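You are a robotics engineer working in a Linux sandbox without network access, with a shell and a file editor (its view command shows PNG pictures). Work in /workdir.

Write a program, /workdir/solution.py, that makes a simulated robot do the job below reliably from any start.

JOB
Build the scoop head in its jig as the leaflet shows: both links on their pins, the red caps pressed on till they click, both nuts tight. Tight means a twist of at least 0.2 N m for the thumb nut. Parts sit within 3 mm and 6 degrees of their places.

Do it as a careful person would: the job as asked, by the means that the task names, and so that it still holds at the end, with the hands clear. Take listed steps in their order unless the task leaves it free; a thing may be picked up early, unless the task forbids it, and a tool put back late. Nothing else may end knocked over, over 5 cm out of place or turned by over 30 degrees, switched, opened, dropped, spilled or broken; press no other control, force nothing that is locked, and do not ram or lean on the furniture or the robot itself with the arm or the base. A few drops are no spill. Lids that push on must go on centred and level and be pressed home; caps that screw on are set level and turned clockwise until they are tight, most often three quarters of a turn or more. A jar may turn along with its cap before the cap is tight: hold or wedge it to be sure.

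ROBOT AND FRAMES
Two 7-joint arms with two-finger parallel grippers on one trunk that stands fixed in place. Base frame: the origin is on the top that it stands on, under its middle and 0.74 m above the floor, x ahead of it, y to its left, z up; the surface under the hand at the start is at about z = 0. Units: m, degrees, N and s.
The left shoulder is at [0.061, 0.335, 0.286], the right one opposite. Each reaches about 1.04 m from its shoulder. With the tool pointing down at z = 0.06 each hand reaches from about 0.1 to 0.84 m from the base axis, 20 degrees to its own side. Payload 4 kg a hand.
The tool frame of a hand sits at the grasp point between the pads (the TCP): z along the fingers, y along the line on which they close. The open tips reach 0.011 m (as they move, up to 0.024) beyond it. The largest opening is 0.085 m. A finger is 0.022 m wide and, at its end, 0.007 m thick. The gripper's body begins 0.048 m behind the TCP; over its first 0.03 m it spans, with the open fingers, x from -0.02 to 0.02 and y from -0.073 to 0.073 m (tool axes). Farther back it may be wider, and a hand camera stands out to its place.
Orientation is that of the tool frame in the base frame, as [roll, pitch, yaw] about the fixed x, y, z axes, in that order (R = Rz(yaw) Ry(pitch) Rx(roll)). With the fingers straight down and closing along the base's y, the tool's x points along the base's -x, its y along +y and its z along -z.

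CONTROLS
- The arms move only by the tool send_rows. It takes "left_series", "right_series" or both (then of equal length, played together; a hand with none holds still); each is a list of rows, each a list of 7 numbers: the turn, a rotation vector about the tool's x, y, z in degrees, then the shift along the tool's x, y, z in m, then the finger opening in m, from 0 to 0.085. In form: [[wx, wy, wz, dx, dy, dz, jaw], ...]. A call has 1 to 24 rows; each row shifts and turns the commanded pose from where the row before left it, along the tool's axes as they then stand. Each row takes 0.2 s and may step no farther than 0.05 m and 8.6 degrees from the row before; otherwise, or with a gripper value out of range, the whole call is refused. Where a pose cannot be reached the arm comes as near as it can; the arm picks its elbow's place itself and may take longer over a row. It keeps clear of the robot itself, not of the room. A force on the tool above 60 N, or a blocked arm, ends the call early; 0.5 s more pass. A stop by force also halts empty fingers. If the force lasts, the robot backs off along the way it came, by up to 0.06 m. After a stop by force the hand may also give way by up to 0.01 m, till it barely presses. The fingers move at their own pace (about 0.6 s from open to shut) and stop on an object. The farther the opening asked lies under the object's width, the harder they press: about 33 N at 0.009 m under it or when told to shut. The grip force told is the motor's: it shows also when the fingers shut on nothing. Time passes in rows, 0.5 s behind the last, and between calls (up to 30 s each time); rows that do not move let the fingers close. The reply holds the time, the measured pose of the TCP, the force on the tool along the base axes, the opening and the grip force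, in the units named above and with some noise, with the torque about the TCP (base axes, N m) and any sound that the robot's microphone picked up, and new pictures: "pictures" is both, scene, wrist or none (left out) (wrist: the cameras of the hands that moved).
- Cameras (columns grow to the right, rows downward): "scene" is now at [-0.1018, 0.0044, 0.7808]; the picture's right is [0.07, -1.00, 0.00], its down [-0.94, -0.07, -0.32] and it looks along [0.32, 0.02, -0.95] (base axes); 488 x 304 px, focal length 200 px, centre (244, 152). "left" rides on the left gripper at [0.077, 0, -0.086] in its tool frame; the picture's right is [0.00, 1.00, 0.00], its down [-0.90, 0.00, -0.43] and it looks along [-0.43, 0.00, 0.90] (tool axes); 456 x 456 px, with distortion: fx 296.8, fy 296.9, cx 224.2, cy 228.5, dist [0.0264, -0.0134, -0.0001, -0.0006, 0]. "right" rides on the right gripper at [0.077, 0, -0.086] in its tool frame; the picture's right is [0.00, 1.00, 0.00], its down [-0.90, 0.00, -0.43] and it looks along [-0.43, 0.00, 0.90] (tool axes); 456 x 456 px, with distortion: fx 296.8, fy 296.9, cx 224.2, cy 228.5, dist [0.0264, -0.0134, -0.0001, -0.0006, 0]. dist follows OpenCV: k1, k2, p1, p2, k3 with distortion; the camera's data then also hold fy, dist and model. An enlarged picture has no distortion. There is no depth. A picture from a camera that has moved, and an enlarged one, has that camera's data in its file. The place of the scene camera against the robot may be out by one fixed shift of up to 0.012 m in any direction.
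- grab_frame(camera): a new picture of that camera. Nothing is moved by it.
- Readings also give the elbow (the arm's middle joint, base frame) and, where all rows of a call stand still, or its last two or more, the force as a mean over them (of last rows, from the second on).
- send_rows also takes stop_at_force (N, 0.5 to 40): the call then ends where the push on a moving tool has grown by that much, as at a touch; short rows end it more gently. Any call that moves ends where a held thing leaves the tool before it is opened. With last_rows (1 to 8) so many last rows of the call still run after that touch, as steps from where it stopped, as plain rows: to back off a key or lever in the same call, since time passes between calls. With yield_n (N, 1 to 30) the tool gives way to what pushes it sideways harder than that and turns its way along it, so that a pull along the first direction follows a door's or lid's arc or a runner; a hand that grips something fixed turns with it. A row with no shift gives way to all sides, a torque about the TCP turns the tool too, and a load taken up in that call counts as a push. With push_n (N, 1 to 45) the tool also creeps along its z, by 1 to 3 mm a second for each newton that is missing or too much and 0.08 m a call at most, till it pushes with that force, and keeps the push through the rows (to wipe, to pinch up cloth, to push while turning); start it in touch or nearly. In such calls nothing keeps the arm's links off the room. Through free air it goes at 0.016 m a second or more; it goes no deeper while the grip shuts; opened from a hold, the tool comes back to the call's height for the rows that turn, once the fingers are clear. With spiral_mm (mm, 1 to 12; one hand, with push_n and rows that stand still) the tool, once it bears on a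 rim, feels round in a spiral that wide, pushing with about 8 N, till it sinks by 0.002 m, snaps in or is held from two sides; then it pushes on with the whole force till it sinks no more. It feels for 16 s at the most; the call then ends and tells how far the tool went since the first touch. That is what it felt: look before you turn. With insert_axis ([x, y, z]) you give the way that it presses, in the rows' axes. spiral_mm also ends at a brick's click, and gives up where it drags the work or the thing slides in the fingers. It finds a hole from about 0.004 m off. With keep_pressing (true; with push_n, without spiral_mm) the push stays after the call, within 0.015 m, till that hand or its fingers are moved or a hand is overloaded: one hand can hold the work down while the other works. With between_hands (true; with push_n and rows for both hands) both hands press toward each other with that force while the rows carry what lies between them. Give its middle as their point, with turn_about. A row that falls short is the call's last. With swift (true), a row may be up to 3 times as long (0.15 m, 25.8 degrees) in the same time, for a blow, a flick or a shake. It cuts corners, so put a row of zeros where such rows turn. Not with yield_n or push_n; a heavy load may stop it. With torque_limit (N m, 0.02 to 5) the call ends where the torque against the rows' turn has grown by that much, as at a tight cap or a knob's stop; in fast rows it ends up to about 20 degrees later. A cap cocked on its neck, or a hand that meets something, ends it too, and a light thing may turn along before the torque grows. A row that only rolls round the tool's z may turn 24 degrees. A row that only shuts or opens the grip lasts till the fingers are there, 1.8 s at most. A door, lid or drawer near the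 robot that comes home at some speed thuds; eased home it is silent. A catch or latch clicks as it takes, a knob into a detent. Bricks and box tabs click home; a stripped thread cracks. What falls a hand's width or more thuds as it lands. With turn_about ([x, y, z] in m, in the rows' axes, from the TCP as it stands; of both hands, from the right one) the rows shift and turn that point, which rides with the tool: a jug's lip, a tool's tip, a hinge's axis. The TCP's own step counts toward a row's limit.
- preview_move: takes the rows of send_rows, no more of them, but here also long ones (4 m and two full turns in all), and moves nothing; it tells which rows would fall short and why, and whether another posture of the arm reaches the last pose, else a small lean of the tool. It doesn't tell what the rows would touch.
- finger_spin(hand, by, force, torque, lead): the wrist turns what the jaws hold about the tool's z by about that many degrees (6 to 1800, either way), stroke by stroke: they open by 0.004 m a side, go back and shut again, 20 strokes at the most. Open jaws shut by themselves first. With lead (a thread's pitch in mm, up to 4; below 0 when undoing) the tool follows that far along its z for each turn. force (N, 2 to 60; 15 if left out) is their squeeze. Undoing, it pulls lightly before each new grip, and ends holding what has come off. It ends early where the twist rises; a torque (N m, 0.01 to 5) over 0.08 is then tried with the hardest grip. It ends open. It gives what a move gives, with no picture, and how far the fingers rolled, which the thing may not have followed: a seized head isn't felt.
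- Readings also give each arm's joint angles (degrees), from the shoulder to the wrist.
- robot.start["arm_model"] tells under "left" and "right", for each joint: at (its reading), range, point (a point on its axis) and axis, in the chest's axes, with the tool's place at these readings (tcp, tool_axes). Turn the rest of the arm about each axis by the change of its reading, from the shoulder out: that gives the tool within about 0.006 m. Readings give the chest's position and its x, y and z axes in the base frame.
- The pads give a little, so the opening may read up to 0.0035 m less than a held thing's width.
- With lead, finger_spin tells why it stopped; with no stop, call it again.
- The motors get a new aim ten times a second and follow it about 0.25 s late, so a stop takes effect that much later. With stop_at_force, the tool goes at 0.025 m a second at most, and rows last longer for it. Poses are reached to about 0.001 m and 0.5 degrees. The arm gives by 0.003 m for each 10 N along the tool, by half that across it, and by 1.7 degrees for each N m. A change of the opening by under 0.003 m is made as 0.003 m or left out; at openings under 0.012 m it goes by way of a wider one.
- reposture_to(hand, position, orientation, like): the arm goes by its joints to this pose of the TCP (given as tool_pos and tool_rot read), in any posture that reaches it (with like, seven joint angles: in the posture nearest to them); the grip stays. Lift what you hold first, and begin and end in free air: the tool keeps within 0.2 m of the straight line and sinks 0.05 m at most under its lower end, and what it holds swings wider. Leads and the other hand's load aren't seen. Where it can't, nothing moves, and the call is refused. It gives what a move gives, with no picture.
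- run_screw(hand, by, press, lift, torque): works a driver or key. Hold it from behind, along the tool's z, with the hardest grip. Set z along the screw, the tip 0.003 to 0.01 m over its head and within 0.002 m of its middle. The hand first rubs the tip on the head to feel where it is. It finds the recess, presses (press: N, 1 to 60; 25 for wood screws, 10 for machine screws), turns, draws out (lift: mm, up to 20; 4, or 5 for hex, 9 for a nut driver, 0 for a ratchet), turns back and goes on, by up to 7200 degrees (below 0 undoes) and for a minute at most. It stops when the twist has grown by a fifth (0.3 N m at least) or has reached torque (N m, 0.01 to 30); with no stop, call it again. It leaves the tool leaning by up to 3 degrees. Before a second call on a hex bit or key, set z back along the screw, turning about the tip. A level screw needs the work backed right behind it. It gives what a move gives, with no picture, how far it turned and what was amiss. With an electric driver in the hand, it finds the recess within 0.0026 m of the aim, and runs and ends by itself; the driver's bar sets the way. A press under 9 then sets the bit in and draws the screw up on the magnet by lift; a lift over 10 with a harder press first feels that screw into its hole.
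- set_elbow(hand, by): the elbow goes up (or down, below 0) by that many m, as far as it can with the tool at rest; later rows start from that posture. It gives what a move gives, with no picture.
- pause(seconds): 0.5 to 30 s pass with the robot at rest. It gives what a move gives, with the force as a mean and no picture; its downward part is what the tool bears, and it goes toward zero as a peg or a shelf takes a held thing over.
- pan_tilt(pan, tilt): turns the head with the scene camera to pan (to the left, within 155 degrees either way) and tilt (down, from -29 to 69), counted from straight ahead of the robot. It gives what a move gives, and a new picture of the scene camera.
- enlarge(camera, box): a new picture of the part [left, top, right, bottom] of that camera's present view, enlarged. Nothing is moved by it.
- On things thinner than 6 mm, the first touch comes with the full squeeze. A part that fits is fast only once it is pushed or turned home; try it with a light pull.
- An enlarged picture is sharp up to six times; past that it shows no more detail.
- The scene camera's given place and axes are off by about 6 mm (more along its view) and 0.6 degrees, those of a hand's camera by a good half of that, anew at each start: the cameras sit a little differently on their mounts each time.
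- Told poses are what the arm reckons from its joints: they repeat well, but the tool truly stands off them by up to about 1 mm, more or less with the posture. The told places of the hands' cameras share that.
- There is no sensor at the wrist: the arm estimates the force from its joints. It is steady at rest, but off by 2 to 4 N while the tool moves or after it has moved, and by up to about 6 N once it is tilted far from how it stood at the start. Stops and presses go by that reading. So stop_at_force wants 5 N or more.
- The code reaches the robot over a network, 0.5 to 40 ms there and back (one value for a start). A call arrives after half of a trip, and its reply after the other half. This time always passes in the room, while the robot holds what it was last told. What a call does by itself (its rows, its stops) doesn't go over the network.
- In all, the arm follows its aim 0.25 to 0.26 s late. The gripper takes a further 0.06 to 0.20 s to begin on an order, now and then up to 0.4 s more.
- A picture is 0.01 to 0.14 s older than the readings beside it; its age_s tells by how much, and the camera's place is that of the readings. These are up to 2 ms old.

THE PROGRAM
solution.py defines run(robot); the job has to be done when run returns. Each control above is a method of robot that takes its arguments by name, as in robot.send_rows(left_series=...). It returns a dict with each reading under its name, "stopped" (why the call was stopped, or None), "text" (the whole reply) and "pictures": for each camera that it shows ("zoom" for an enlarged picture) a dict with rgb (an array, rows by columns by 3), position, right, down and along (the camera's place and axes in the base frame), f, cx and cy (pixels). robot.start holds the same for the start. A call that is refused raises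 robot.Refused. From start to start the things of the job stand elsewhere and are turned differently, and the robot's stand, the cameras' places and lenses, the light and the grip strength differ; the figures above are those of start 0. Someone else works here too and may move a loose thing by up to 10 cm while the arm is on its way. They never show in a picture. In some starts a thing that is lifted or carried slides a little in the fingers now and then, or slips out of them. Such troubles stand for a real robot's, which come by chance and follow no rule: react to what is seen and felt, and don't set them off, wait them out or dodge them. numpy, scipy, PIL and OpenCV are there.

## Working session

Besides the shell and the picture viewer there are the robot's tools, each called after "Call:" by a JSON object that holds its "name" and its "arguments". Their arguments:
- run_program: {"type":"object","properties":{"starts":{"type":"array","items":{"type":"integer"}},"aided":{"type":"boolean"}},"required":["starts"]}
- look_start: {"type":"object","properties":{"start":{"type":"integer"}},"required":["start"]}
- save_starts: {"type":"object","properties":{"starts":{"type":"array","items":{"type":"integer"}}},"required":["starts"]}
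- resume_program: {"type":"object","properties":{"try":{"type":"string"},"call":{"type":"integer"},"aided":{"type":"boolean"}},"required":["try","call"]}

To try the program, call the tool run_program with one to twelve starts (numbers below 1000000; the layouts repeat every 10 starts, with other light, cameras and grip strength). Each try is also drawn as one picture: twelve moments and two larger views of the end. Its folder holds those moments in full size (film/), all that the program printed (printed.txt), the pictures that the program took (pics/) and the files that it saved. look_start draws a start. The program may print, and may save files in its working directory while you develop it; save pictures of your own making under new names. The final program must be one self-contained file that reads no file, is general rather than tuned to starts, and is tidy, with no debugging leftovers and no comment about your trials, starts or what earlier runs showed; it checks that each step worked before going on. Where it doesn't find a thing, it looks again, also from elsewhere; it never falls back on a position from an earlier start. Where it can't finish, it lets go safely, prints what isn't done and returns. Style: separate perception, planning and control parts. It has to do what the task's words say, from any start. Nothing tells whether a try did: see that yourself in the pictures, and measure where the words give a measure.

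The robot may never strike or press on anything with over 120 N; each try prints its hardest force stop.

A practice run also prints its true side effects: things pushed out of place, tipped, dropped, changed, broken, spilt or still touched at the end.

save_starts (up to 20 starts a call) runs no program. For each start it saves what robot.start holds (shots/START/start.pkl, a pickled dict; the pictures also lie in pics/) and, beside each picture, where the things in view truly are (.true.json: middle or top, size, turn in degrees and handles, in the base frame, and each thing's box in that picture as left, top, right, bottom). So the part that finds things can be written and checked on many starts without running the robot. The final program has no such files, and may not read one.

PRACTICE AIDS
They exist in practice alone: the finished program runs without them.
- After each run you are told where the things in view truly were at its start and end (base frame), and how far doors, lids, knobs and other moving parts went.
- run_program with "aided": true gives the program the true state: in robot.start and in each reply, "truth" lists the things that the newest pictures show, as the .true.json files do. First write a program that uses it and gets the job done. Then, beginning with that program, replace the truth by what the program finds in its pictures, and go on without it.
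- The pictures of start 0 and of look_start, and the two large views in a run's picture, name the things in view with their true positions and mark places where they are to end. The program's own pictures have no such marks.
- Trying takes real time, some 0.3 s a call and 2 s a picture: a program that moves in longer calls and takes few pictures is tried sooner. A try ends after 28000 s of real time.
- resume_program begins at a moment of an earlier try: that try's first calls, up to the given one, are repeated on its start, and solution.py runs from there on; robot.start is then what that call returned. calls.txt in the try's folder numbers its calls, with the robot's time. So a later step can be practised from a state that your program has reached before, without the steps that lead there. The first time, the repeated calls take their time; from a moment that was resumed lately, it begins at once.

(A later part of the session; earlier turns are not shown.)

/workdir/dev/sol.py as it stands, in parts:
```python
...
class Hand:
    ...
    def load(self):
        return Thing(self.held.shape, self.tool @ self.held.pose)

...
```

```bash
cd /workdir; sed -n 401,770p src/30_perception.py
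```

```text
# ---- the table and what stands on it ----------------------------------------

@dataclass
class Table:
    pose: np.ndarray
    half: np.ndarray

    def inset(self, points):
        """How far inside the edge of the top the points are."""
        return (self.half - abs(carry(inv(self.pose), points)[..., :2])).min(-1)

    def grid(self, spacing):
        xs, ys = (np.arange(spacing / 2 - half, half, spacing) for half in self.half)
        return carry(self.pose, at_height(np.array(list(itertools.product(xs, ys))), 0))


def find_table(view):
    mask = cv2.morphologyEx((view.flags & BLUE > 0).astype(np.uint8), cv2.MORPH_OPEN, np.ones((9, 9)))
    outlines = cv2.findContours(mask, cv2.RETR_EXTERNAL, cv2.CHAIN_APPROX_SIMPLE)[0]
    largest = max(map(cv2.contourArea, outlines))
    pixels = np.concatenate([line[:, 0] for line in outlines if cv2.contourArea(line) > 0.04 * largest])
    hull = cv2.approxPolyDP(cv2.convexHull(pixels), 4, True)[:, 0]
    corners = view.ground(hull)[:, :2]
    sides = np.roll(corners, -1, 0) - corners
    weights = (sides ** 2).sum(1) * view.contains((hull + np.roll(hull, -1, 0)) / 2, 10)
    angles = np.degrees(np.arctan2(sides[:, 1], sides[:, 0]))
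    offsets = wrap(4 * (angles - angles[:, None])) / 4
    votes = weights * (abs(offsets) < 3)
    best = votes.sum(1).argmax()
    axes = turn(2, angles[best] + np.average(offsets[best], weights=votes[best]))
    low, high = (pick(corners @ axes[:2, :2], axis=0) for pick in (np.min, np.max))
    return Table(axes @ shift(*(low + high) / 2), (high - low) / 2)


def find_leaflet(view, table):
    places = table.grid(20)
    places = places[table.inset(places) > 70]
    best_score, best = 0.0, None
    for yaw in range(0, 360, 4):
        poses = np.tile(turn(2, yaw), (len(places), 1, 1))
        poses[:, :3, 3] = places
        feet = places[:, None] + carry(poses[0], LEAFLET.corners * (1, 1, 0)) - places[0]
        facing = (view.eye - places) @ poses[0, :3, 1] < 0
        poses = poses[(table.inset(feet).min(1) > -40) & facing]
        if len(poses):
            scores = colour_scores(view, LEAFLET, poses)
            if scores.max() > best_score:
                best_score, best = scores.max(), poses[scores.argmax()]
    if best_score < 0.7:
        return None
    return Thing(LEAFLET, fit_edges([view], LEAFLET, best, firmness(20, 20, 3, 0.3, 0.3, 4), 20).pose)


# The colour that gives each kind of thing away, and the range of its patch's area.
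CLUES = {JIG: (WOOD, 1500, 30000), BOARD: (WOOD, 4000, 30000), COVER: (GREEN, 1200, 12000),
         JAWS[1]: (YELLOW, 200, 1100), JAWS[-1]: (YELLOW, 200, 1100), SLIDER: (PALE, 700, 7000),
         LINK: (ORANGE, 120, 2200), CAP: (RED, 50, 500), BUSH: (YELLOW, 25, 400), NUT: (DARK, 250, 1500)}


def either_way(shape, pose):
    """The cover's outline does not tell which way round it lies."""
    return [pose, pose @ shape.half_turns[2]] if shape is COVER else [pose]


def best_fit(views, shape, guesses, prior, reach, others=Solids()):
    return max((fit_edges(views, shape, guess, prior, reach, others) for guess in guesses),
               key=lambda fit: fit.support)


def resting_level(view, shape, point):
    """How high a part lies, going by the colours round it: the table, a board or the cover."""
    flags = view.flags_at(point + at_height(circle(0, 0, min(shape.radius + 4, 24), 24), 0))
    if (flags & (WOOD | GREEN) > 0).sum() <= 0.6 * (flags & BLUE > 0).sum():
        return 0.0
    return 15.0 if shape is LINK else 8.0


def identify(view, shape, point, rest):
    """The thing that lies like `rest` where the picture shows that point, and how sure that is; or None."""
    point = view.ground(view.project(point), carry(rest, shape.anchor)[2])[0]
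    pose = search_colours(view, shape, point, 0.4 * shape.radius, rest)
    share, sureness = colour_match(view, Thing(shape, pose))
    if share < 0.3 or sureness < 0.6:
        return None
    prior = firmness(5, 5, 1.5, 0.5, 0.5, 3 if shape.symmetry else 0.1)
    fit = best_fit([view], shape, either_way(shape, pose), prior, shape.grain)
    share, sureness = colour_match(view, Thing(shape, fit.pose))
    least_share, least_support = (0.45, 0.56) if shape in (NUT, SLIDER) else (0.3, 0.35)
    if share < least_share or sureness < 0.7 or fit.support < least_support:
        return None
    return Thing(shape, fit.pose), sureness + fit.support + 0.2 * share


def find_things(view, shapes, table):
    """The things of these kinds that a picture shows, with how sure each is."""
    found = []
    for shape in shapes:
        paint, least, most = CLUES[shape]
        for point, area in view.blobs(paint, shape.anchor[2]):
            if least < area < most and table.inset(point) > -20:
                level = 0.0 if shape in (JIG, BOARD, COVER) else resting_level(view, shape, point)
                finding = identify(view, shape, point, shift(z=level))
                if not finding and not shape.symmetry:
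                    finding = identify(view, shape, point, raised(tipped(shape, turn(1, 90)), level))
                found += [finding] if finding else []
    kept = []
    for thing, sureness in sorted(found, key=lambda item: -item[1] - item[0].shape.radius / 400):
        if not any(overlap(thing, other) for other, _ in kept):
            kept.append((thing, sureness))
    return kept


def alike(a, b):
    """Whether two findings are the same thing."""
    return a.shape is b.shape and math.dist(a.centre, b.centre) < 14 + a.shape.radius / 2


def overlap(a, b):
    """Whether two findings claim the same place. Small parts may lie on flat ones."""
    small, large = sorted((a, b), key=lambda thing: thing.shape.radius)
    if large.shape in (BOARD, COVER) and small.shape is not large.shape:
        return False
    return large.solids.distance([small.centre])[0] < 3


class Scene:
    """What is known of the table: the loose things on it and the parts already in the jig."""

    def __init__(self, view):
        self.table = find_table(view)
        self.leaflet = find_leaflet(view, self.table)
        self.jig = None
        self.loose = []
        self.decoys = []        # what looked like a part from afar, but is none
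        self.fitted = {}        # by step, with poses in the jig's frame
        self.astray = set()     # the kinds of which a part may lie anywhere and in any way
        self.misses = []        # the grasps that were tried in vain since a part was last taken
        self.cells = self.table.grid(20)
        self.seen, self.bare = np.zeros((2, len(self.cells)), bool)

    def assembly(self):
        if self.jig is None:
            return []
        return [self.jig] + [Thing(part.shape, self.jig.pose @ part.pose) for part in self.fitted.values()]

    def backdrop(self):
        return [self.leaflet] if self.leaflet else []

    def of_kind(self, shape):
        return [thing for thing in self.loose if thing.shape is shape]

    def lacking(self, shape):
        """How many parts of this kind are not in the jig yet."""
        return PARTS_LIST[shape] - sum(part.shape is shape for part in self.fitted.values())

    def knows(self, shape):
        """Whether the search for this kind is over; if a part went astray, all have to be accounted for."""
        if shape in self.astray:
            return sum(part.sure for part in self.of_kind(shape)) >= self.lacking(shape)
        return bool(self.jig if shape is JIG else self.of_kind(shape))

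    def lose(self, part):
        """Notes that a part has fallen from there."""
        self.astray.add(part.shape)
        self.seen &= np.hypot(*(self.cells - part.centre)[:, :2].T) > 350

    def spots(self):
        """For each cell, a point just above whatever is known to stand there."""
        solids, spots = solids_of(self.assembly() + self.loose), self.cells + (0, 0, 8)
        for _ in range(12):
            spots[solids.distance(spots) < 4, 2] += 8
        return spots

    def nearest(self, shape, point, within):
        near = [thing for thing in self.of_kind(shape) if math.dist(thing.centre, point) < within]
        return min(near, key=lambda thing: math.dist(thing.centre, point), default=None)

    def correct(self, offset):
        """Shifts all that is known, once it is clear how far off the head camera is."""
        for thing in filter(None, [self.table, self.leaflet, *self.loose, *self.decoys]):
            thing.pose = shift(*offset) @ thing.pose
        self.cells += offset

    def riders(self, part):
        """The loose parts that lie on this one."""
        return [thing for thing in self.loose if part.shape.symmetry and not thing.shape.symmetry
                and part.solids.distance([(*thing.centre[:2], part.centre[2])])[0] < 4]

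    def on_jig(self, part):
        return self.jig.solids.distance([(*part.centre[:2], 5)])[0] < 0

    def update(self, view):
        """Replaces what was known of the part of the table that the picture shows."""
        for thing in self.backdrop():
            view.blank_out(thing, 10)
        if self.jig is None:
            self.jig = next((jig for jig, _ in find_things(view, [JIG], self.table)), None)
        kept = [thing for thing in self.loose if thing.sure and not is_gone(view, thing)]
        for thing in self.assembly() + kept:
            view.blank_out(thing, 3)
        wanted = [BOARD, *filter(self.lacking, PARTS_LIST)]
        found = [thing for thing, _ in find_things(view, wanted, self.table)
                 if not any(alike(thing, other) for other in self.decoys + kept)
                 and not any(overlap(thing, other) for other in kept)]
        screens = solids_of(thing for thing in found if thing.shape.height > 20).grown(-1)

        def still_believed(old):
            if old.sure or old.shape not in wanted or any(alike(new, old) or overlap(new, old) for new in found):
                return old in kept
            points = np.r_[carry(old.pose, old.shape.marks), old.centre + at_height(circle(0, 0, 22, 12), 0)]
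            return ((view.flags_at(points) == BLOCKED) | screens.hide(view.eye, points)).mean() > 0.05

        self.loose = [thing for thing in self.loose if still_believed(thing)] + found
        flags = view.flags_at(self.cells[:, None] + at_height(np.r_[circle(0, 0, 9, 8), [(0, 0)]], 0))
        shown = (flags != BLOCKED).all(1) & ~screens.hide(view.eye, self.cells)
        self.bare[shown] = (flags[shown] & BLUE > 0).all(1)
        self.seen |= shown & (view.flags_at(self.cells[:, None] + at_height(circle(0, 0, 22, 6), 10)) != BLOCKED).all(1)

    def surroundings(self, part):
        """What is known to stand about a part."""
        return self.assembly() + [thing for thing in self.loose if thing is not part and thing.shape is not BOARD
                                  and not alike(thing, part) and (thing.sure or not overlap(thing, part))]

    def no_smaller(self, shape):
        """The loose things of other kinds that are large enough to be mistaken for this one."""
        return [thing for thing in self.loose if thing.shape is not shape and thing.shape.radius > shape.radius - 1]

    def suspects(self, view, shape):
        """What may be a fallen part of this kind, on the table or on the jig; the likeliest first."""
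        known = self.assembly() + [thing for thing in self.loose if thing.sure or thing in self.no_smaller(shape)]
        view.flags = view.colours.copy()
        for thing in lookalikes(shape, known) + self.backdrop():
            view.blank_out(thing, 1.5)
        (thickness, width, length), ground, found = shape.sizes, solids_of(known), []
        for paint in shape.patch_paints[:2]:
            for point, area in view.blobs(paint, thickness / 2, thickness / 4):
                ray = np.linspace(view.ground(view.project(point), SAFE_LEVEL)[0], point, 50)
                point = ray[np.argmax(np.r_[ground.distance(ray[1:] - (0, 0, 2)) < 0, True])]
                if (0.2 * thickness < area / length < 1.8 * width and self.table.inset(point) > 0
                        and not any(alike(Thing(shape, shift(*point - shape.centre)), other)
                                    for other in self.decoys + [thing for _, thing in found])):
                    fit = fit_fallen([view], shape, point, known)
                    found.append((fit.support, Thing(shape, fit.pose)))
        return [thing for support, thing in sorted(found, key=lambda item: -item[0]) if support > 0.55]

    def sight_jig(self, view, guesses):
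        """Fits the jig in a picture from a camera that may sit some way off its place."""
        guesses = guesses + [search_colours(view, JIG, carry(self.jig.pose, JIG.anchor), 40)]
        guesses += [self.jig.pose @ shift(x) for x in (0, -12, 12)]
        return best_fit([view], JIG, guesses, firmness(8, 8, 8, 1, 1, 3), 8, solids_of(self.assembly()[1:]))

    def measure_loose(self, views, part, least):
        """Refits a loose part in some close views. Returns whether that share of its edges shows."""
        fit = fit_loose(views, part, solids_of(self.surroundings(part)).grown(-1))
        if fit.support > least:
            part.pose = fit.pose
            self.loose = [thing for thing in self.loose if thing is not part] + [part]
        return fit.support > least

    def measure_fallen(self, views, part, guess):
        """Refits what may be a part, however it lies. Returns how well it fits; 0 if it is something else."""
        known = self.surroundings(part)
        fit, others = fit_fallen(views, part.shape, part.centre, known, [part.pose, guess]), solids_of(known).grown(-1)
        part.pose = fit.pose
        rivals = [thing for thing in self.no_smaller(part.shape) if overlap(thing, part)]
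        if any(fit_loose(views, rival, Solids()).support > max(0.8, fit.support - 0.1) for rival in rivals):
            return 0.0
        return fit.support * (1 if any(colours_show(view, part, others) for view in views) else 0.6)

    def settled(self, part):
        """Whether this finding has been examined already."""
        return (any(alike(part, decoy) for decoy in self.decoys)
                or any(thing.sure and math.dist(thing.centre, part.centre) < 0.8 * thing.shape.radius
                       for thing in self.of_kind(part.shape)))

    def confirm(self, part):
        part.sure = True
        if lean_of(part.pose) < (2 if part.shape.symmetry else 8):
            part.pose = flat(*part.centre, yaw_of(part.pose)) @ shift(*-part.shape.centre)
        self.loose = [thing for thing in self.loose if not overlap(thing, part)
                      and thing is not part and (thing.sure or not alike(thing, part))] + [part]

    def dismiss(self, part):
        self.loose = [thing for thing in self.loose if thing is not part]
        self.decoys.append(part)

    def measure_jig(self, views, others=Solids()):
        """Refits the jig. Returns whether it was found about where it was."""
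        others += solids_of(self.assembly()[1:] + [thing for thing in self.loose if thing.shape.height > 30])
        fit = fit_edges(views, JIG, self.jig.pose, firmness(1.5, 1.5, 0.35, 0.05, 0.05, 0.3), 2.5, others)
        if fit.support > 0.4:
            self.jig.pose = fit.pose
        return fit.support > 0.4

    def measure_fitted(self, views, name, prior, others=Solids()):
        """Fits a part in the jig; the result is in the jig's frame."""
        part = self.fitted[name]
        others += solids_of([self.jig] + [Thing(other.shape, self.jig.pose @ other.pose)
                                          for other in self.fitted.values() if other is not part]).grown(-0.5)
        fit = fit_edges(views, part.shape, self.jig.pose @ part.pose, prior, 3, others)
        return replace(fit, pose=inv(self.jig.pose) @ fit.pose)

    def measure_linkage(self, views, others=Solids()):
        """Refits the parts that can still move in the jig: the jaws turn and the slider slides."""
        for name, part in self.fitted.items():
            if part.shape is SLIDER or part.shape in JAWS.values():
                slide, play, swing = (2, 0.3, 0.3) if part.shape is SLIDER else (0.1, 0.1, 1.5)
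                fit = self.measure_fitted(views, name, firmness(slide, play, 0.1, 0.03, 0.03, swing), others)
                if fit.support > 0.5:
                    part.pose = fit.pose


def fit_loose(views, part, others):
    """Fits a part that lies as it is known to, or else flat on the table or on something low."""
    shape, view = part.shape, views[0]
    spin = 3 if shape.symmetry else 0.1
    if part.sure:
        tilt, axes = 2 if part.toppled else 0.1, block_diag(part.pose[:3, :3], np.eye(3))
        prior = axes.T @ firmness(2, 2, 0.8, tilt, tilt, spin) @ axes
        return fit_edges(views, shape.fallen, part.pose, prior, 3, others)

    def in_line(pose):
        """The pose, moved until the first view shows it where it shows the part."""
        centre = carry(pose, shape.centre)
        return shift(*view.ground(view.project(part.centre), centre[2])[0] - centre) @ pose

    guesses = [in_line(pose) for level in (0, 8, 15)[:2 + (shape is LINK)]
               for pose in either_way(shape, flat(z=level, yaw=yaw_of(part.pose)))]
    return best_fit(views, shape, guesses, firmness(3, 3, 0.8, 0.05, 0.05, spin), 3, others)


def fit_held(view, held, tool):
    """Fits a part in the fingers; they fix it along their closing line, but it may have slid between them."""
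    shape = held.shape if lean_of(held.pose) > 110 else held.shape.fallen
    swing = 3 if held.shape in JAWS.values() else 0.5 if shape.symmetry else 0.1
    axes = block_diag(held.pose[:3, :3], held.pose[:3, :3])
    fit = fit_edges([view], shape, tool @ held.pose, axes.T @ firmness(1.5, 0.5, 0.8, 0.3, 0.7, swing) @ axes, 2)
    if fit.support > 0.75:
        return fit
    slides = itertools.product((-5, 0, 5), (-3, 0, 4), (-8, 0, 8))
    guesses = [tool @ shift(x, 0, z + 20) @ turn(1, tilt) @ shift(z=-20) @ held.pose for x, z, tilt in slides]
    slid = best_fit([view], shape, guesses, axes.T @ firmness(3, 0.5, 2, 0.3, 4, 2 * swing) @ axes, 3)
    return slid if slid.support > fit.support + 0.12 else fit


def calibrate(mount, sightings):
    """Finds how the camera sits on the hand, and where the jig is; None if the sightings disagree.

    Each sighting is the tool's pose and a fit of the jig that was made with the old mount.
    """
    def errors(x):
        jig = jig_pose @ from_step(x[6:])
        steps = [x[:6] / (3, 3, 3, 0.4, 0.4, 0.4), [jig[2, 3] / 0.5, jig[2, 0] / 0.002, jig[2, 1] / 0.002]]
        steps += [whiten @ to_step(inv(jig) @ tool @ mount @ from_step(x[:6]) @ seen) for tool, seen, whiten in terms]
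        return np.concatenate(steps)

    jig_pose = sightings[0][1].pose
    wobble = np.linalg.inv(firmness(0.2, 0.2, 0.2, 0.05, 0.05, 0.05))
    terms = [(tool, inv(tool @ mount) @ fit.pose,
              np.linalg.cholesky(np.linalg.inv(np.linalg.inv(fit.information) + wobble)).T)
             for tool, fit in sightings]
    x = least_squares(errors, np.zeros(12), loss="soft_l1", f_scale=2.0).x
    mount, jig_pose = mount @ from_step(x[:6]), jig_pose @ from_step(x[6:])
    misses = [np.linalg.norm((inv(jig_pose) @ tool @ mount @ seen)[:3, 3]) for tool, seen, _ in terms]
    return (mount, jig_pose) if np.median(misses) < 1.5 else None
```

```bash
cd /workdir; cat src/60_control.py; cat dev/heldbench.py; cat dev/heldset.py
```

```text
# =============================================================================
# Control
# =============================================================================

class Trouble(Exception):
    """Something went wrong that another try may put right."""


class GiveUp(Exception):
    """The job cannot be finished."""


def camera_pose(picture):
    pose = shift(*1000 * np.asarray(picture["position"]))
    u, _, vt = np.linalg.svd(np.array([picture["right"], picture["down"], picture["along"]]).T)
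    pose[:3, :3] = u @ vt
    return pose


class Hand:
    """One arm with its gripper and its camera."""

    AIM_STEP, AIM_TURN = 1.09, 0.5      # the arm takes its aims in steps of this size

    def __init__(self, rig, name):
        self.rig, self.name = rig, name
        start = rig.robot.start
        foot, shoulder = 1000 * (np.array(start["arm_model"][name]["point"][:2]) + start["chest position"])
        self.model = ArmModel(name, (*foot[:2], shoulder[2]))
        self.read(start)
        picture = start["pictures"][name]
        self.told_mount = self.mount = inv(self.tool) @ camera_pose(picture)
        self.lens = picture["f"], np.array([picture["cx"], picture["cy"]]), len(picture["rgb"])
        self.table_colour = None
        self.opening = WIDEST_OPENING
        self.held = None        # a Thing with its pose in the tool frame
        self.hold = None        # the way in which it was taken
        self.gripped = 0.0      # the opening that the fingers read with it
        self.calibrated = False
        self.waiting = False    # whether it stands out of the other's way

    def read(self, reply):
        value = lambda key: np.array(reply[f"{self.name}_{key}"], float)
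        self.tool = shift(*1000 * value("tool_pos"))
        self.tool[:3, :3] = Rotation.from_euler("xyz", value("tool_rot"), degrees=True).as_matrix()
        self.joints, self.elbow = value("joint angles"), 1000 * value("elbow")
        self.force, self.torque, self.width = value("force"), value("torque"), 1000 * float(value("width"))

    @property
    def outline(self):
        """The hand and its load as balls in the tool frame."""
        balls = hand_balls(min(self.width, WIDEST_OPENING))
        return np.r_[balls, carry_balls(self.held.pose, self.held.shape.balls)] if self.held else balls

    @property
    def envelope(self):
        """The outline, with the fingers also where they are about to go."""
        return self.outline if self.held else np.r_[self.outline, finger_balls(self.opening)]

    @property
    def load(self):
        return Thing(self.held.shape, self.tool @ self.held.pose)

    @property
    def body(self):
        return np.r_[self.model.column, self.model.body(self.tool, self.outline, self.elbow)]

    # ---- moving ----

    def send(self, steps, **options):
        """Plays steps (shift, turn) in the tool's axes. Returns the reply to the last call."""
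        rows = [[*map(float, step[3:]), *(float(mm) / 1000 for mm in step[:3]), self.opening / 1000]
                for step in steps]
        for first in range(0, len(rows), 24):
            reply = self.rig.call("send_rows", **{f"{self.name}_series": rows[first:first + 24]}, **options)
            if reply["stopped"]:
                break
        return reply

    def follow(self, poses, **options):
        return self.send([to_step(inv(a) @ b) for a, b in zip([self.tool] + poses, poses)], **options)

    def line(self, goal, stride=25.0, **options):
        step = to_step(inv(self.tool) @ goal)
        count = math.ceil(max(np.linalg.norm(step[:3]), 5.5 * np.linalg.norm(step[3:]), 0.01) / stride)
        return self.follow([self.tool @ from_step(step * (i + 1) / count) for i in range(count)], **options)

    def via(self, poses, stride):
        """Goes in straight lines through some poses."""
        for pose in poses:
            if abs(self.error_to(pose)).max() > 1.5:
                self.line(pose, stride)

    def error_to(self, goal):
        """The shift and the turn, about the base's axes, that are left to the goal."""
        return np.r_[goal[:3, 3] - self.tool[:3, 3], to_step(goal @ inv(self.tool))[3:]]

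    def align(self, goal):
        """Comes as close to a pose nearby as the arm's steps allow."""
        self.line(goal, 10)
        steps = np.repeat([self.AIM_STEP, self.AIM_TURN], 3)
        for _ in range(3):
            error = self.error_to(goal)
            error = np.round(error / steps) * steps * (abs(error) > 0.6 * steps)
            if not error.any():
                break
            self.line(shift(*self.tool[:3, 3] + error[:3]) @ from_step([0, 0, 0, *error[3:]])
                      @ shift(*-self.tool[:3, 3]) @ self.tool)

    def lower(self, by, force, stride=5.0):
        """Goes straight down until it meets that force. Returns whether it did."""
        return bool(self.line(raised(self.tool, -by), stride, stop_at_force=force)["stopped"])

    def feel(self, way, force):
        """Slides along a short way, given in the base frame, while pushing lightly down."""
        step = np.r_[way @ self.tool[:3, :3] / 2, 0, 0, 0]
        return self.send([step, step], push_n=force)

    def rise(self, level=SAFE_LEVEL, gently=0.0):
        if gently:
            self.line(raised(self.tool, gently), 4)
        goal = lifted(self.tool, self.outline, level)
        if goal[2, 3] > self.tool[2, 3] + 1:
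            self.line(goal, 20)

    def set_opening(self, opening):
        self.opening = float(np.clip(opening, 0, WIDEST_OPENING))
        return self.send([np.zeros(6)])

    def take(self, shape, hold, grasp):
        """Shuts the fingers on a part; `grasp` is where the tool would stand for exactly that hold."""
        opening = self.opening
        self.set_opening(0)
        if abs(self.width - hold.width + 1) > 3:
            self.set_opening(opening)
            raise Trouble(f"the fingers did not get the {shape.name}")
        x, _, z = (inv(self.tool) @ grasp)[:3, 3]
        self.held, self.hold, self.gripped = Thing(shape, shift(x, 0, z) @ inv(hold.pose)), hold, self.width

    def release(self, play):
        """Opens the fingers that much wider than the part."""
        self.set_opening(max(self.hold.width, self.width) + play)
        self.held = None

    def spin(self, torque):
        """Turns a nut clockwise for a while and lets go. Returns the twist that it met, or 0."""
        reply = self.rig.call("finger_spin", hand=self.name, by=1800, force=15, torque=torque, lead=NUT_PITCH)
        self.held, self.opening = None, self.width
        reason = reply["stopped"] or ""
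        slipping = re.search(r"about ([\d.]+) N m", reason)
        return torque if "rose to the torque" in reason else float(slipping[1]) if slipping else 0.0

    def tidy_posture(self, room):
        """Brings the elbow back on top, which the plans count on, if there is room for that."""
        posture = self.model.posture(self.tool)
        if posture is None or (math.dist(self.elbow, self.model.frames(posture)[0]) < 75 and not (
                (abs(self.joints) > 135) & (abs(self.joints) > abs(posture) + 8))[::2].any()):
            return True
        hand = self.outline
        least = min(0.0, room.clearance(self.tool, hand, self.elbow) - 3)
        for joints in np.linspace(self.joints, posture, 9)[1:-1]:
            elbow, tool = self.model.frames(joints)
            if room.clearance(tool, hand, elbow) < least or room.low_clearance(tool, hand) < 10:
                return False
        try:
            self.rig.call("reposture_to", hand=self.name, position=(self.tool[:3, 3] / 1000).tolist(),
                          orientation=Rotation.from_matrix(self.tool[:3, :3]).as_euler("xyz", degrees=True).tolist(),
                          like=posture.tolist())
        except Trouble:
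            return False
        return True

    def fly(self, route, room):
        """Follows a route through the air and checks that it got there."""
        self.waiting = False
        for leg in route:
            for part in np.array_split(np.arange(len(leg)), math.ceil(len(leg) / 14)):
                goal = leg[part[-1]]
                reply = self.follow([leg[i] for i in part])
                self.check_load()
                error = self.error_to(goal)
                if reply["stopped"] or np.linalg.norm(error[:3]) > 8 or np.linalg.norm(error[3:]) > 3:
                    raise Trouble(f"the {self.name} arm fell short on its way")
                self.tidy_posture(room)

    def check_load(self):
        if self.held and self.width < 1.5:
            self.rig.dropped.append(self.load)
            self.held = None
            raise Trouble(f"the {self.rig.dropped[-1].shape.name} slipped out")
        if self.held and abs(self.width - self.gripped) > 4:
            self.gripped = self.width
            raise Trouble(f"the {self.held.shape.name} shifted in the fingers")

    # ---- looking ----

    def picture(self, target=None, half_size=0.0):
        """A view of that much round a target, or of all that the camera sees."""
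        self.rig.settle()
        focal, centre, size = self.lens
        half, middle = size // 2, np.array([size // 2] * 2)
        if target is not None:
            seen = carry(inv(self.tool @ self.mount), target)
            half = int(np.clip(focal * half_size / seen[2], size / 12, size / 2))
            middle = np.clip(centre + focal * seen[:2] / seen[2], half, size - half).astype(int)
        box = [int(edge) for edge in (*middle - half, *middle + half)]
        picture = self.rig.robot.enlarge(camera=self.name, box=box)["pictures"]["zoom"]
        self.tool[:3, :3] = (camera_pose(picture) @ inv(self.told_mount))[:3, :3]
        if target is None:
            self.table_colour = table_colour(picture["rgb"])
        opening = self.hold.width + 0.5 if self.held else min(self.width, WIDEST_OPENING)
        own = carry_balls(self.tool, hand_balls(opening) + (0, 0, 0, 1))
        others = np.r_[MAST, self.model.column, self.rig.other(self).body] + (0, 0, 0, 3)
        return View(picture["rgb"], self.tool @ self.mount, picture["f"],
                    (picture["cx"] - 0.5, picture["cy"] - 0.5), self.table_colour, np.r_[own, others])


class Rig:
    """The robot: its two hands and its head camera."""

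    def __init__(self, robot):
        self.robot = robot
        self.hands = [Hand(self, "left"), Hand(self, "right")]
        self.sounds = []
        self.dropped = []       # the parts that slipped out, each where that was noticed
        self.head_offset = np.zeros(3)
        self.at_rest = True

    def other(self, hand):
        return self.hands[hand is self.hands[0]]

    def call(self, control, **arguments):
        try:
            reply = getattr(self.robot, control)(**arguments)
        except self.robot.Refused as refusal:
            raise Trouble(f"{control} was refused: {refusal}") from refusal
        for hand in self.hands:
            hand.read(reply)
        self.at_rest = control == "pause"
        self.sounds += [line for line in reply["text"].splitlines() if line.startswith("heard")]
        return reply

    def settle(self):
        """Lets the arms come to rest, since a picture is older than the readings beside it."""
        if not self.at_rest:
            self.call("pause", seconds=0.5)

    def heard_click(self):
        return any("snap" in sound or "click" in sound for sound in self.sounds)

    def overview(self):
        """The head camera's view, put together from enlarged tiles."""
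        height, width = self.robot.start["pictures"]["scene"]["rgb"].shape[:2]
        w, h = width // 4, height // 4
        tiles = [[self.robot.enlarge(camera="scene", box=[w * i, h * j, w * i + w, h * j + h])["pictures"]["zoom"]
                  for i in range(4)] for j in range(4)]
        rgb = np.vstack([np.hstack([tile["rgb"] for tile in row]) for row in tiles])
        first = tiles[0][0]
        balls = np.concatenate([MAST] + [hand.body for hand in self.hands]) + (0, 0, 0, 8)
        return View(rgb, shift(*self.head_offset) @ camera_pose(first), first["f"],
                    (first["cx"] - 0.5, first["cy"] - 0.5), table_colour(rgb), balls)
from heldset import *
import collections,multiprocessing as mp
def v1(view, held, tool):
    shape = held.shape if lean_of(held.pose) > 110 else held.shape.fallen
    swing = 3 if held.shape in JAWS.values() else 0.5 if shape.symmetry else 0.1
    axes = block_diag(held.pose[:3, :3], held.pose[:3, :3]); believed = tool @ held.pose
    def merit(fit):
        return fit.support - 0.01 * math.dist(carry(fit.pose, shape.centre), carry(believed, shape.centre)) - 0.005 * angle_between(fit.pose, believed)
    firm, slack = (axes.T @ firmness(*s) @ axes for s in ((1.5, 0.5, 0.8, 0.3, 0.7, swing), (3, 0.5, 2, 0.3, 4, 2 * swing)))
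    fits = [fit_edges([view], shape, believed, firm, reach) for reach in (2, 5)]
    if max(fit.support for fit in fits) < 0.8:
        slides = itertools.product((-4, 0, 4), (-3, 0, 4), (-8, 0, 8))
        rough = max((fit_edges([view], held.shape.fallen, tool @ shift(x, 0, z + 20) @ turn(1, tilt) @ shift(z=-20) @ held.pose, slack, 3) for x, z, tilt in slides), key=merit)
        fits.append(fit_edges([view], shape, rough.pose, firm, 1.5))
    return max(fits, key=merit)
def v2(view, held, tool):
    shape = held.shape if lean_of(held.pose) > 110 else held.shape.fallen
    swing = 3 if held.shape in JAWS.values() else 0.5 if shape.symmetry else 0.1
    axes = block_diag(held.pose[:3, :3], held.pose[:3, :3]); believed = tool @ held.pose
    def merit(fit):
        return fit.support - 0.006 * math.dist(carry(fit.pose, shape.centre), carry(believed, shape.centre)) - 0.006 * angle_between(fit.pose, believed)
    firm, slack = (axes.T @ firmness(*s) @ axes for s in ((1.5, 0.5, 0.8, 0.3, 0.7, swing), (3, 0.5, 2, 0.3, 4, 2 * swing)))
    fit = fit_edges([view], shape, believed, firm, 2)
    if fit.support > 0.88: return fit
    slides = itertools.product((-4, 0, 4), (-3, 0, 4), (-8, 0, 8))
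    rough = max((fit_edges([view], held.shape.fallen, tool @ shift(x, 0, z + 20) @ turn(1, tilt) @ shift(z=-20) @ held.pose, slack if tilt else firm, 3) for x, z, tilt in slides), key=merit)
    other = fit_edges([view], shape, rough.pose, firm, 1.5)
    return other if other.support > fit.support + 0.05 else fit
V=dict(cur=sol.fit_held,v1=v1,v2=v2)
def work(c):
    run,n,v,shape,guess,res,tool=c
    rng=np.random.default_rng(n); out=[]
    ref=res
    if run=='031_start66' and n==164: ref=guess@from_step([-1.2,.9,1.3,.2,.4,0])
    for kind in ('none','small','big','tilt'):
        x,z,t={'none':(0,0,0),'small':(rng.uniform(-2,2),rng.uniform(-2,2),0),'big':(rng.uniform(-5,5),rng.uniform(-4,4),0),'tilt':(rng.uniform(-3,3),rng.uniform(-3,3),rng.uniform(-7,7))}[kind]
        held=Thing(shape,shift(x,0,z+20)@turn(1,t)@shift(z=-20)@inv(tool)@guess)
        for name,f in V.items():
            t0=time.time(); fit=f(v,held,tool)
            P=shape.corners[shape.corners[:,2]<.1]
            e=carry(inv(tool)@fit.pose,P)-carry(inv(tool)@ref,P)
            out.append((shape.name.split()[-1],kind,name,np.hypot(*e[:,:2].T).max(),abs(e[:,2]).max(),fit.support,time.time()-t0,run,n))
    return out
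if __name__=='__main__':
    C=[c for c in cases() if lean_of(c[5])<10 and not(c[0] in('029_start53','029_start54') and c[1] in(316,362))]
    C=[c for i,c in enumerate(C) if i%3==0 or c[3] is BUSH]
    with mp.Pool(2) as p: R=sum(p.map(work,C,4),[])
    pickle.dump(R,open('heldbench.pkl','wb'))
    for sh in sorted({r[0] for r in R}):
        for kind in ('none','small','big','tilt'):
            print(f'{sh:7s}{kind:6s}',end='')
            for name in V:
                x=np.array([r[3:7] for r in R if r[:3]==(sh,kind,name)])
                print(f' | {name} n{len(x)} med {np.median(x[:,0]):.2f} >1.3:{(x[:,0]>1.3).sum():2d} >2.5:{(x[:,0]>2.5).sum():2d} lost:{(x[:,2]<.66).sum():2d} t{x[:,3].mean():.2f}',end='')
            print()
from off import *
MOUNT=shift(77,0,-86); MOUNT[:3,:3]=np.array([[0,1,0],[-.9026,0,-.4305],[-.4305,0,.9026]]).T
def cases(runs=('025','028','029','031')):
    for r in runs:
        for f in sorted(glob.glob(f'/workdir/runs/{r}_*/st/*_fit_held_*.pkl')):
            run=f.split('/')[3]; ns,shape,guess,res=load(f)
            try: v=view(run,ns[0])
            except Exception: continue
            yield run,ns[0],v,shape,guess,res,v.pose@inv(MOUNT)
if __name__=='__main__':
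    import collections
    c=collections.defaultdict(list)
    for run,n,v,shape,guess,res,tool in cases():
        a,b=inv(tool)@guess,inv(tool)@res
        c[shape.name].append(np.r_[carry(b,shape.centre)-carry(a,shape.centre),to_step(b@inv(a))[3:]])
    for k,x in c.items():
        x=np.array(x); print(k,len(x),'median',np.median(x,0),'sd',x.std(0),'max',abs(x).max(0))
```

```bash
cd /workdir/dev; python3 - <<'E'
import pickle
R=pickle.load(open('heldbench.pkl','rb'))
for r in R:
    if r[1]=='none' and (r[3]>1.3 or r[5]<.66): print(r)
E
```

```text
('jaw', 'none', 'v1', np.float64(2.610097937170452), np.float64(1.8862616183786187), np.float64(0.5266581013137005), 0.32090330123901367, '028_start42', 148)
('jaw', 'none', 'v2', np.float64(2.8278974097048226), np.float64(1.4524004611089865), np.float64(0.5179561506312957), 0.30838871002197266, '028_start42', 148)
('cover', 'none', 'cur', np.float64(0.002824339844997239), np.float64(0.0016703555556603078), np.float64(0.5979826844438143), 0.26245689392089844, '028_start47', 496)
('cover', 'none', 'v1', np.float64(0.002824339844997239), np.float64(0.0016703555556603078), np.float64(0.5979826844438143), 0.28249216079711914, '028_start47', 496)
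('cover', 'none', 'v2', np.float64(0.002824339844997239), np.float64(0.0016703555556603078), np.float64(0.5979826844438143), 0.27398109436035156, '028_start47', 496)
('nut', 'none', 'v1', np.float64(2.526321312772572), np.float64(3.487319602022847), np.float64(0.8477833945706178), 0.01999211311340332, '028_start47', 851)
('link', 'none', 'v2', np.float64(2.661508154516704), np.float64(3.0101966119522814), np.float64(0.6769485432089523), 0.2323927879333496, '029_start53', 204)
('bush', 'none', 'cur', np.float64(4.321017180465542), np.float64(3.724546719328462), np.float64(0.8942301544734996), 0.23061466217041016, '031_start66', 164)
```

```bash
cd /workdir/dev; cat off.py; cat hook.py; cat ed.py
```

```text
"""offline helpers"""
import pickle,sys,time,numpy as np,cv2
sys.path.insert(0,'/workdir/dev')
from sol import *
np.set_printoptions(precision=1,suppress=True,linewidth=200,legacy='1.25')
def tool_of(r,h):
    T=shift(*np.array(r[h+'_tool_pos'])*1000);T[:3,:3]=Rotation.from_euler('xyz',r[h+'_tool_rot'],degrees=True).as_matrix();return T
def cam_of(p):
    T=shift(*np.array(p['position'])*1000);U,_,V=np.linalg.svd(np.array([p['right'],p['down'],p['along']]).T);T[:3,:3]=U@V;return T
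ARMS={h:ArmModel(h,(60,y,286)) for h,y in(('left',330),('right',-330))}
def robot_balls(st):
    b=[MAST]
    for h,a in ARMS.items():
        T=tool_of(st,h);b+=[a.column,a.limb_balls(T,np.array(st[h+'_elbow'])*1000),carry_balls(T,hand_balls(st[h+'_width']*1000))]
    return np.concatenate(b)
def mosaic(s):
    st,t=pickle.load(open(f'/workdir/runs/011_start{s}/tiles.pkl','rb'))
    im=np.vstack([np.hstack([z['rgb'] for z in t[4*r:4*r+4]]) for r in range(4)])
    return st,View(im,cam_of(t[0]),t[0]['f'],(t[0]['cx']-.5,t[0]['cy']-.5),table_colour(im),robot_balls(st)+(0,0,0,8))
PAL=[(BLUE,(60,90,140)),(NEUTRAL,(130,130,130)),(WOOD,(170,130,80)),(PALE,(230,230,230)),(DARK,(20,20,20)),(GREEN,(0,200,0)),(ORANGE,(255,120,0)),(RED,(255,0,0)),(YELLOW,(255,255,0)),(BLOCKED,(90,0,90))]
def flagpic(v):
    o=np.zeros(v.rgb.shape,np.uint8);o[:]=(0,255,255)
    for f,c in PAL:o[v.flags&f>0]=c
    return o
def draw(v,things,im=None,k=1,col=(255,0,255),label=True):
    if im is None:
        im=cv2.resize(v.rgb,None,fx=k,fy=k,interpolation=cv2.INTER_CUBIC);im=(255*(im/255.)**.7).astype(np.uint8)
    for t in things:
        eye=carry(inv(t.pose),v.eye);e=t.shape.edges_from(eye);e=e[~t.shape.solids.grown(-.15).hide(eye,e[:,:3])]
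        for u in v.project(carry(t.pose,e[:,:3])):
            if abs(u).max()<4000: cv2.circle(im,(int(((u[0]+.5)*k-.5)*16),int(((u[1]+.5)*k-.5)*16)),16,col,-1,cv2.LINE_AA,4)
        u=v.project(t.centre)*k
        if label and abs(u).max()<4000: cv2.putText(im,t.shape.name,(int(u[0])+12,int(u[1])-12),0,.5,(255,255,0),1)
    return im
def sheet(ims,out='/workdir/pics/a.png',c=2,w=None):
    ims=[cv2.resize(i,(w,int(w*i.shape[0]/i.shape[1])),interpolation=cv2.INTER_AREA) if w else i for i in ims]
    H=max(i.shape[0] for i in ims);W=max(i.shape[1] for i in ims)
    ims=[np.pad(i,((0,H-i.shape[0]),(0,W-i.shape[1]),(0,0))) for i in ims]
    while len(ims)%c: ims.append(ims[0]*0)
    cv2.imwrite(out,np.vstack([np.hstack(ims[i:i+c]) for i in range(0,len(ims),c)])[...,::-1])
import sol,glob,os
SH={s.name:s for s in [JIG,BOARD,LEAFLET,*PARTS_LIST]}
def load(path):
    class U(pickle.Unpickler):
        def persistent_load(s,p): return SH[p[1]] if p[0]=='shape' else None if p[0]=='robot' else getattr(sol,p[1])
    return U(open(path,'rb')).load()
def rundir(r): return sorted(glob.glob(f'/workdir/runs/{r}*'))[0]
def view(r,n):
    d=load(f'{rundir(r)}/st/{n:04d}_view.pkl');return View(d['rgb'],d['pose'],d['focal'],d['centre'],d['table'],d['robot_balls'])
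def desc(p): return f'({p[0,3]:.1f},{p[1,3]:.1f},{p[2,3]:.1f} yaw {yaw_of(p):.1f} lean {lean_of(p):.1f})'
def crop(v,p,half,size=400,gamma=.7):
    p=np.array(p,float);u=v.project(p);s=v.scale(p)*half;k=size/2/s
    im=cv2.warpAffine(v.rgb,np.array([[k,0,size/2-u[0]*k],[0,k,size/2-u[1]*k]]),(size,size),flags=cv2.INTER_CUBIC)
    return (255*(im/255.)**gamma).astype(np.uint8)
def views_of(r): return [int(os.path.basename(f)[:4]) for f in sorted(glob.glob(rundir(r)+'/st/*_view.pkl'))]
def seen_in(r,p,first=0,last=9999,least=0):
    out=[]
    for n in views_of(r):
        if first<=n<=last:
            v=view(r,n);p=np.array(p,float)
            if v.contains(v.project(p),15) and v.scale(p)>least and not balls_hide(v.robot_balls,v.eye,p[None])[0]: out.append((n,v))
    return out
def tag(im,t): return cv2.putText(np.ascontiguousarray(im),str(t),(4,16),0,.55,(0,255,0),1)
# ---------------- dev hook ----------------
import pickle, os, time, traceback, json, io, functools
np.set_printoptions(precision=2,suppress=True,linewidth=220,legacy='1.25')
CFG=json.load(open('/workdir/dev/cfg.json'))
_G=globals(); _T0=time.time(); _LOG=open('log.txt','w'); _N=[0]; _LAST={}; _SHOTS=[]; _TRUE={}
def log(*a): print(f'[{_N[0]} {time.time()-_T0:.0f}s t={_LAST.get("time",0):.0f}]',*a,file=_LOG,flush=True)
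class Proxy:
    def __init__(s,r): s.__dict__['r']=r
    def __getattr__(s,n):
        f=getattr(s.r,n)
        if n in('start','Refused'): return f
        def g(**k):
            _N[0]+=1
            try: r=f(**k)
            except Exception as e:
                log('  REFUSED',n,e); raise
            if 'time' in r: _LAST.update(r)
            tr=r.get('truth') or []
            if isinstance(tr,dict): tr=[t for k in tr.values() if isinstance(k,list) for t in k]
            for t in tr:
                if 'centre' not in t: continue
                c=np.array(t['centre'])*1000; old=_TRUE.setdefault(t['name'],[])
                if c[2]<90 and not any(math.dist(o[0],c)<4 and abs(o[1]-t.get('tilt',0))<8 for o in old):
                    old.append((c,t.get('tilt',0))); log('  TRUE',t['name'],c.round(1),'tilt',t.get('tilt'))
            if n not in('enlarge','grab_frame'):
                h='left' if 'left_series' in k or k.get('hand')=='left' else 'right'
                o={a:b for a,b in k.items() if a not in('left_series','right_series','hand','position','orientation','like')}
                rows=k.get(h+'_series')
                extra=[l for l in r['text'].split('\n') if l.strip() and not l.startswith(('time','left_','right_','chest','head pan'))]
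                log('  .',n,h[0],len(rows) if rows else '',o or '',np.array(r[h+'_tool_pos'])*1000,np.array(r[h+'_tool_rot']),'w',round(r[h+'_width']*1000,1),'F',np.array(r[h+'_force']),'|',' '.join(extra)[:400])
            return r
        return g
_SH={s.name:s for s in [JIG,BOARD,LEAFLET,*PARTS_LIST]}
class _P(pickle.Pickler):
    def persistent_id(s,o):
        if isinstance(o,Shape): return ('shape',o.name)
        if isinstance(o,Proxy): return ('robot','')
        if isinstance(o,type) and _G.get(o.__name__) is o and o.__module__==Job.__module__: return ('cls',o.__name__)
def _load(path,robot):
    class U(pickle.Unpickler):
        def persistent_load(s,p): return _SH[p[1]] if p[0]=='shape' else robot if p[0]=='robot' else _G[p[1]]
    return U(open(path,'rb')).load()
def save(name,obj): 
    os.makedirs('st',exist_ok=True); _P(open(f'st/{_N[0]:04d}_{name.replace(" ","_")}.pkl','wb')).dump(obj)
def desc(p): return f'({p[0,3]:.1f},{p[1,3]:.1f},{p[2,3]:.1f} yaw {yaw_of(p):.1f} lean {lean_of(p):.1f})'
def overlay(v,things,name):
    k=1.5 if len(v.rgb)<600 else 1
    im=cv2.resize(v.rgb,None,fx=k,fy=k,interpolation=cv2.INTER_CUBIC);im=(255*(im/255.)**.7).astype(np.uint8)
    for t in things:
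        eye=carry(inv(t.pose),v.eye);e=t.shape.edges_from(eye);e=e[~t.shape.solids.grown(-.15).hide(eye,e[:,:3])]
        P=carry(t.pose,e[:,:3]);P=P[~balls_hide(v.robot_balls,v.eye,P)]
        for u in v.project(P):
            if abs(u).max()<4000: cv2.circle(im,(int(((u[0]+.5)*k-.5)*16),int(((u[1]+.5)*k-.5)*16)),16,(255,0,255),-1,cv2.LINE_AA,4)
    os.makedirs('ov',exist_ok=True); cv2.imwrite(f'ov/{v.n:04d}_{name.replace(" ","_")}.png',im[...,::-1])
_vinit=View.__init__
def _vi(s,*a):
    _vinit(s,*a); s.n=_N[0]
    if CFG.get('views',1): save('view',dict(s.__dict__))
View.__init__=_vi
_fit=fit_edges; _QUIET=[0]
def fit_edges(views,shape,guess,prior,reach,others=Solids()):
    f=_fit(views,shape,guess,prior,reach,others)
    if not _QUIET[0]:
        log('    fit',shape.name,[v.n for v in views],desc(f.pose),'d',to_step(inv(guess)@f.pose),'sup',round(f.support,2))
        for v in views[-1:]: overlay(v,[Thing(shape,f.pose)],shape.name)
        if CFG.get('views',1): save('fit_'+shape.name,([v.n for v in views],shape,guess,prior,reach,others.pieces,f.pose))
    return f
_upd=Scene.update
def _u(s,v):
    _QUIET[0]+=1; t=time.time(); _upd(s,v); _QUIET[0]-=1
    log('  update',round(time.time()-t,1),'s','; '.join(f'{t.shape.name} {t.centre[0]:.0f},{t.centre[1]:.0f},{t.pose[2,3]:.0f}' for t in s.loose)); overlay(v,s.loose+s.assembly(),'scene')
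Scene.update=_u
def trace(cls,name,show=lambda r:''):
    f=getattr(cls,name)
    @functools.wraps(f)
    def g(s,*a,**k):
        t=time.time(); log(name,*[getattr(x,'name',None) or (desc(x) if isinstance(x,np.ndarray) and x.shape==(4,4) else '') for x in a])
        try: r=f(s,*a,**k)
        except (Trouble,GiveUp) as e:
            if not getattr(e,'logged',0): log('  !!',type(e).__name__,e); e.logged=1
            raise
        x=show(r)
        if x: log(f'  {name} ->',x,f'{time.time()-t:.1f}s')
        return r
    setattr(cls,name,g)
def dplan(r):
    h,p=r; return f'{h.name} {p.part.shape.name} at {desc(p.part.pose)} grasp {desc(p.grasp)} open {p.opening} merit {p.merit:.0f} direct {p.direct} onward {p.onward is not None} rest {lean_of(p.hold.rest):.0f} goal {desc(p.goal)}'
for n in CFG.get('trace',[]):
    if hasattr(Job,n): trace(Job,n,dplan if n=='choose' else lambda r:str(r) if isinstance(r,(bool,float,np.floating)) else '')
_cal=calibrate
def calibrate(m,s):
    r=_cal(m,s); log('  calib',*([to_step(inv(m)@r[0]),desc(r[1]),[to_step(inv(r[1])@t@r[0]@inv(t@m)@f.pose) for t,f in s]] if r else ['FAILED'])); return r
def quiet(name,show):
    f=_G[name]
    def g(*a,**k):
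        _QUIET[0]+=1
        try: r=f(*a,**k)
        finally: _QUIET[0]-=1
        if not _QUIET[0]:
            views,shape,guess=show(*a)
            log('    '+name,shape.name,[v.n for v in views],desc(r.pose),'d',to_step(inv(guess)@r.pose),'sup',round(r.support,2)); overlay(views[0],[Thing(shape,r.pose)],shape.name)
            if CFG.get('views',1): save(name+'_'+shape.name,([v.n for v in views],shape,guess,r.pose))
        return r
    _G[name]=g
quiet('fit_loose',lambda vs,p,o:(vs,p.shape,p.pose))
quiet('fit_fallen',lambda vs,sh,m,*a:(vs[::-1],sh,shift(*m)))
_sus=Scene.suspects
def _s(s,v,sh):
    _QUIET[0]+=1; t=time.time(); r=_sus(s,v,sh); _QUIET[0]-=1
    log('  suspects',v.n,round(time.time()-t,1),'s',[f'{t.centre.round()} {lean_of(t.pose):.0f}' for t in r]); overlay(v,r,'suspects'); return r
Scene.suspects=_s
_fly=Hand.fly; _RNG=np.random.default_rng(); _DROP={}
def _fl(s,route,room):
    if s.held and route and CFG.get('drop') and _LAST.get('step') not in _DROP:
        _DROP[_LAST['step']]=d=(_RNG.random()*100<CFG['drop']) if not CFG.get('only') else any(x in _LAST['step'] for x in CFG['only'].split(','))
        if d:
            P=[p for leg in route for p in leg]; k=int(_RNG.integers(len(P)))+1
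            for i in range(0,k,14): s.follow(P[i:min(k,i+14)])
            log('=== INJECT DROP',s.held.shape.name,desc(s.tool))
            s.set_opening(min(85,s.hold.width+14)); s.set_opening(0); s.check_load()
    return _fly(s,route,room)
Hand.fly=_fl
quiet('fit_held',lambda v,h,t:([v],h.shape,t@h.pose))
quiet('best_fit',lambda vs,sh,gs,*a:(vs,sh,gs[0]))
_do=Job.do
class Halt(BaseException): pass
def _d(s,step):
    save('job_'+step.name,s); log('=== STEP',step.name); _LAST['step']=step.name
    if step.name==CFG.get('stop'): raise Halt
    try: return _do(s,step)
    except (Trouble,GiveUp) as e:
        if not getattr(e,'logged',0): log('  !!',type(e).__name__,e)
        raise
    except Exception:
        log('  !! CRASH',traceback.format_exc()); raise
Job.do=_d
_fin=Job.put_in
def _f(s,hand,step,seat):
    save('held_'+step.name,(s,hand,step.name,seat))
    if step.name==CFG.get('hold'): raise Halt
    return _fin(s,hand,step,seat)
Job.put_in=_f
_tidy=Hand.tidy_posture
def _t(s,room):
    p=s.model.posture(s.tool)
    if 0: log('    drift',np.round(s.joints-p),'q',np.round(s.joints),'elbow',round(math.dist(s.elbow,s.model.frames(p)[0])))
    return _tidy(s,room)
Hand.tidy_posture=_t
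def run(robot):
    robot=Proxy(robot)
    try:
        if CFG.get('resume'):
            _N[0]=int(os.path.basename(CFG['resume'])[:4]); job=_load(CFG['resume'],robot)
            if isinstance(job,tuple):
                job,hand,name,seat=job; step=[x for x in leaflet_steps() if x.name==name][0]
                _G.update(hand=hand,step=step,seat=seat)
                if not CFG.get('exec'):
                    try: job.put_in(hand,step,seat)
                    except Trouble: job.recover()
        else: job=Job(robot)
        if CFG.get('exec'): exec(open(CFG['exec']).read(),{**_G,'job':job,'robot':robot})
        else: job.run()
    except Halt: print('halt')
    except Exception:
        log(traceback.format_exc()); print(traceback.format_exc()[-500:])
    print('calls',_N[0],'real',round(time.time()-_T0),'sim',_LAST.get('time'))
def sub(f,a,b):
    f='/workdir/src/'+[x for x in __import__('os').listdir('/workdir/src') if x.startswith(f)][0]
    s=open(f).read(); assert s.count(a)==1,(f,a,s.count(a)); open(f,'w').write(s.replace(a,b))
def cut(f,a,b,new):
    f='/workdir/src/'+[x for x in __import__('os').listdir('/workdir/src') if x.startswith(f)][0]
    s=open(f).read(); assert s.count(a)==1,(f,a,s.count(a)); i=s.index(a); j=s.index(b,i+1) if b else len(s); open(f,'w').write(s[:i]+new+s[j:])
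```

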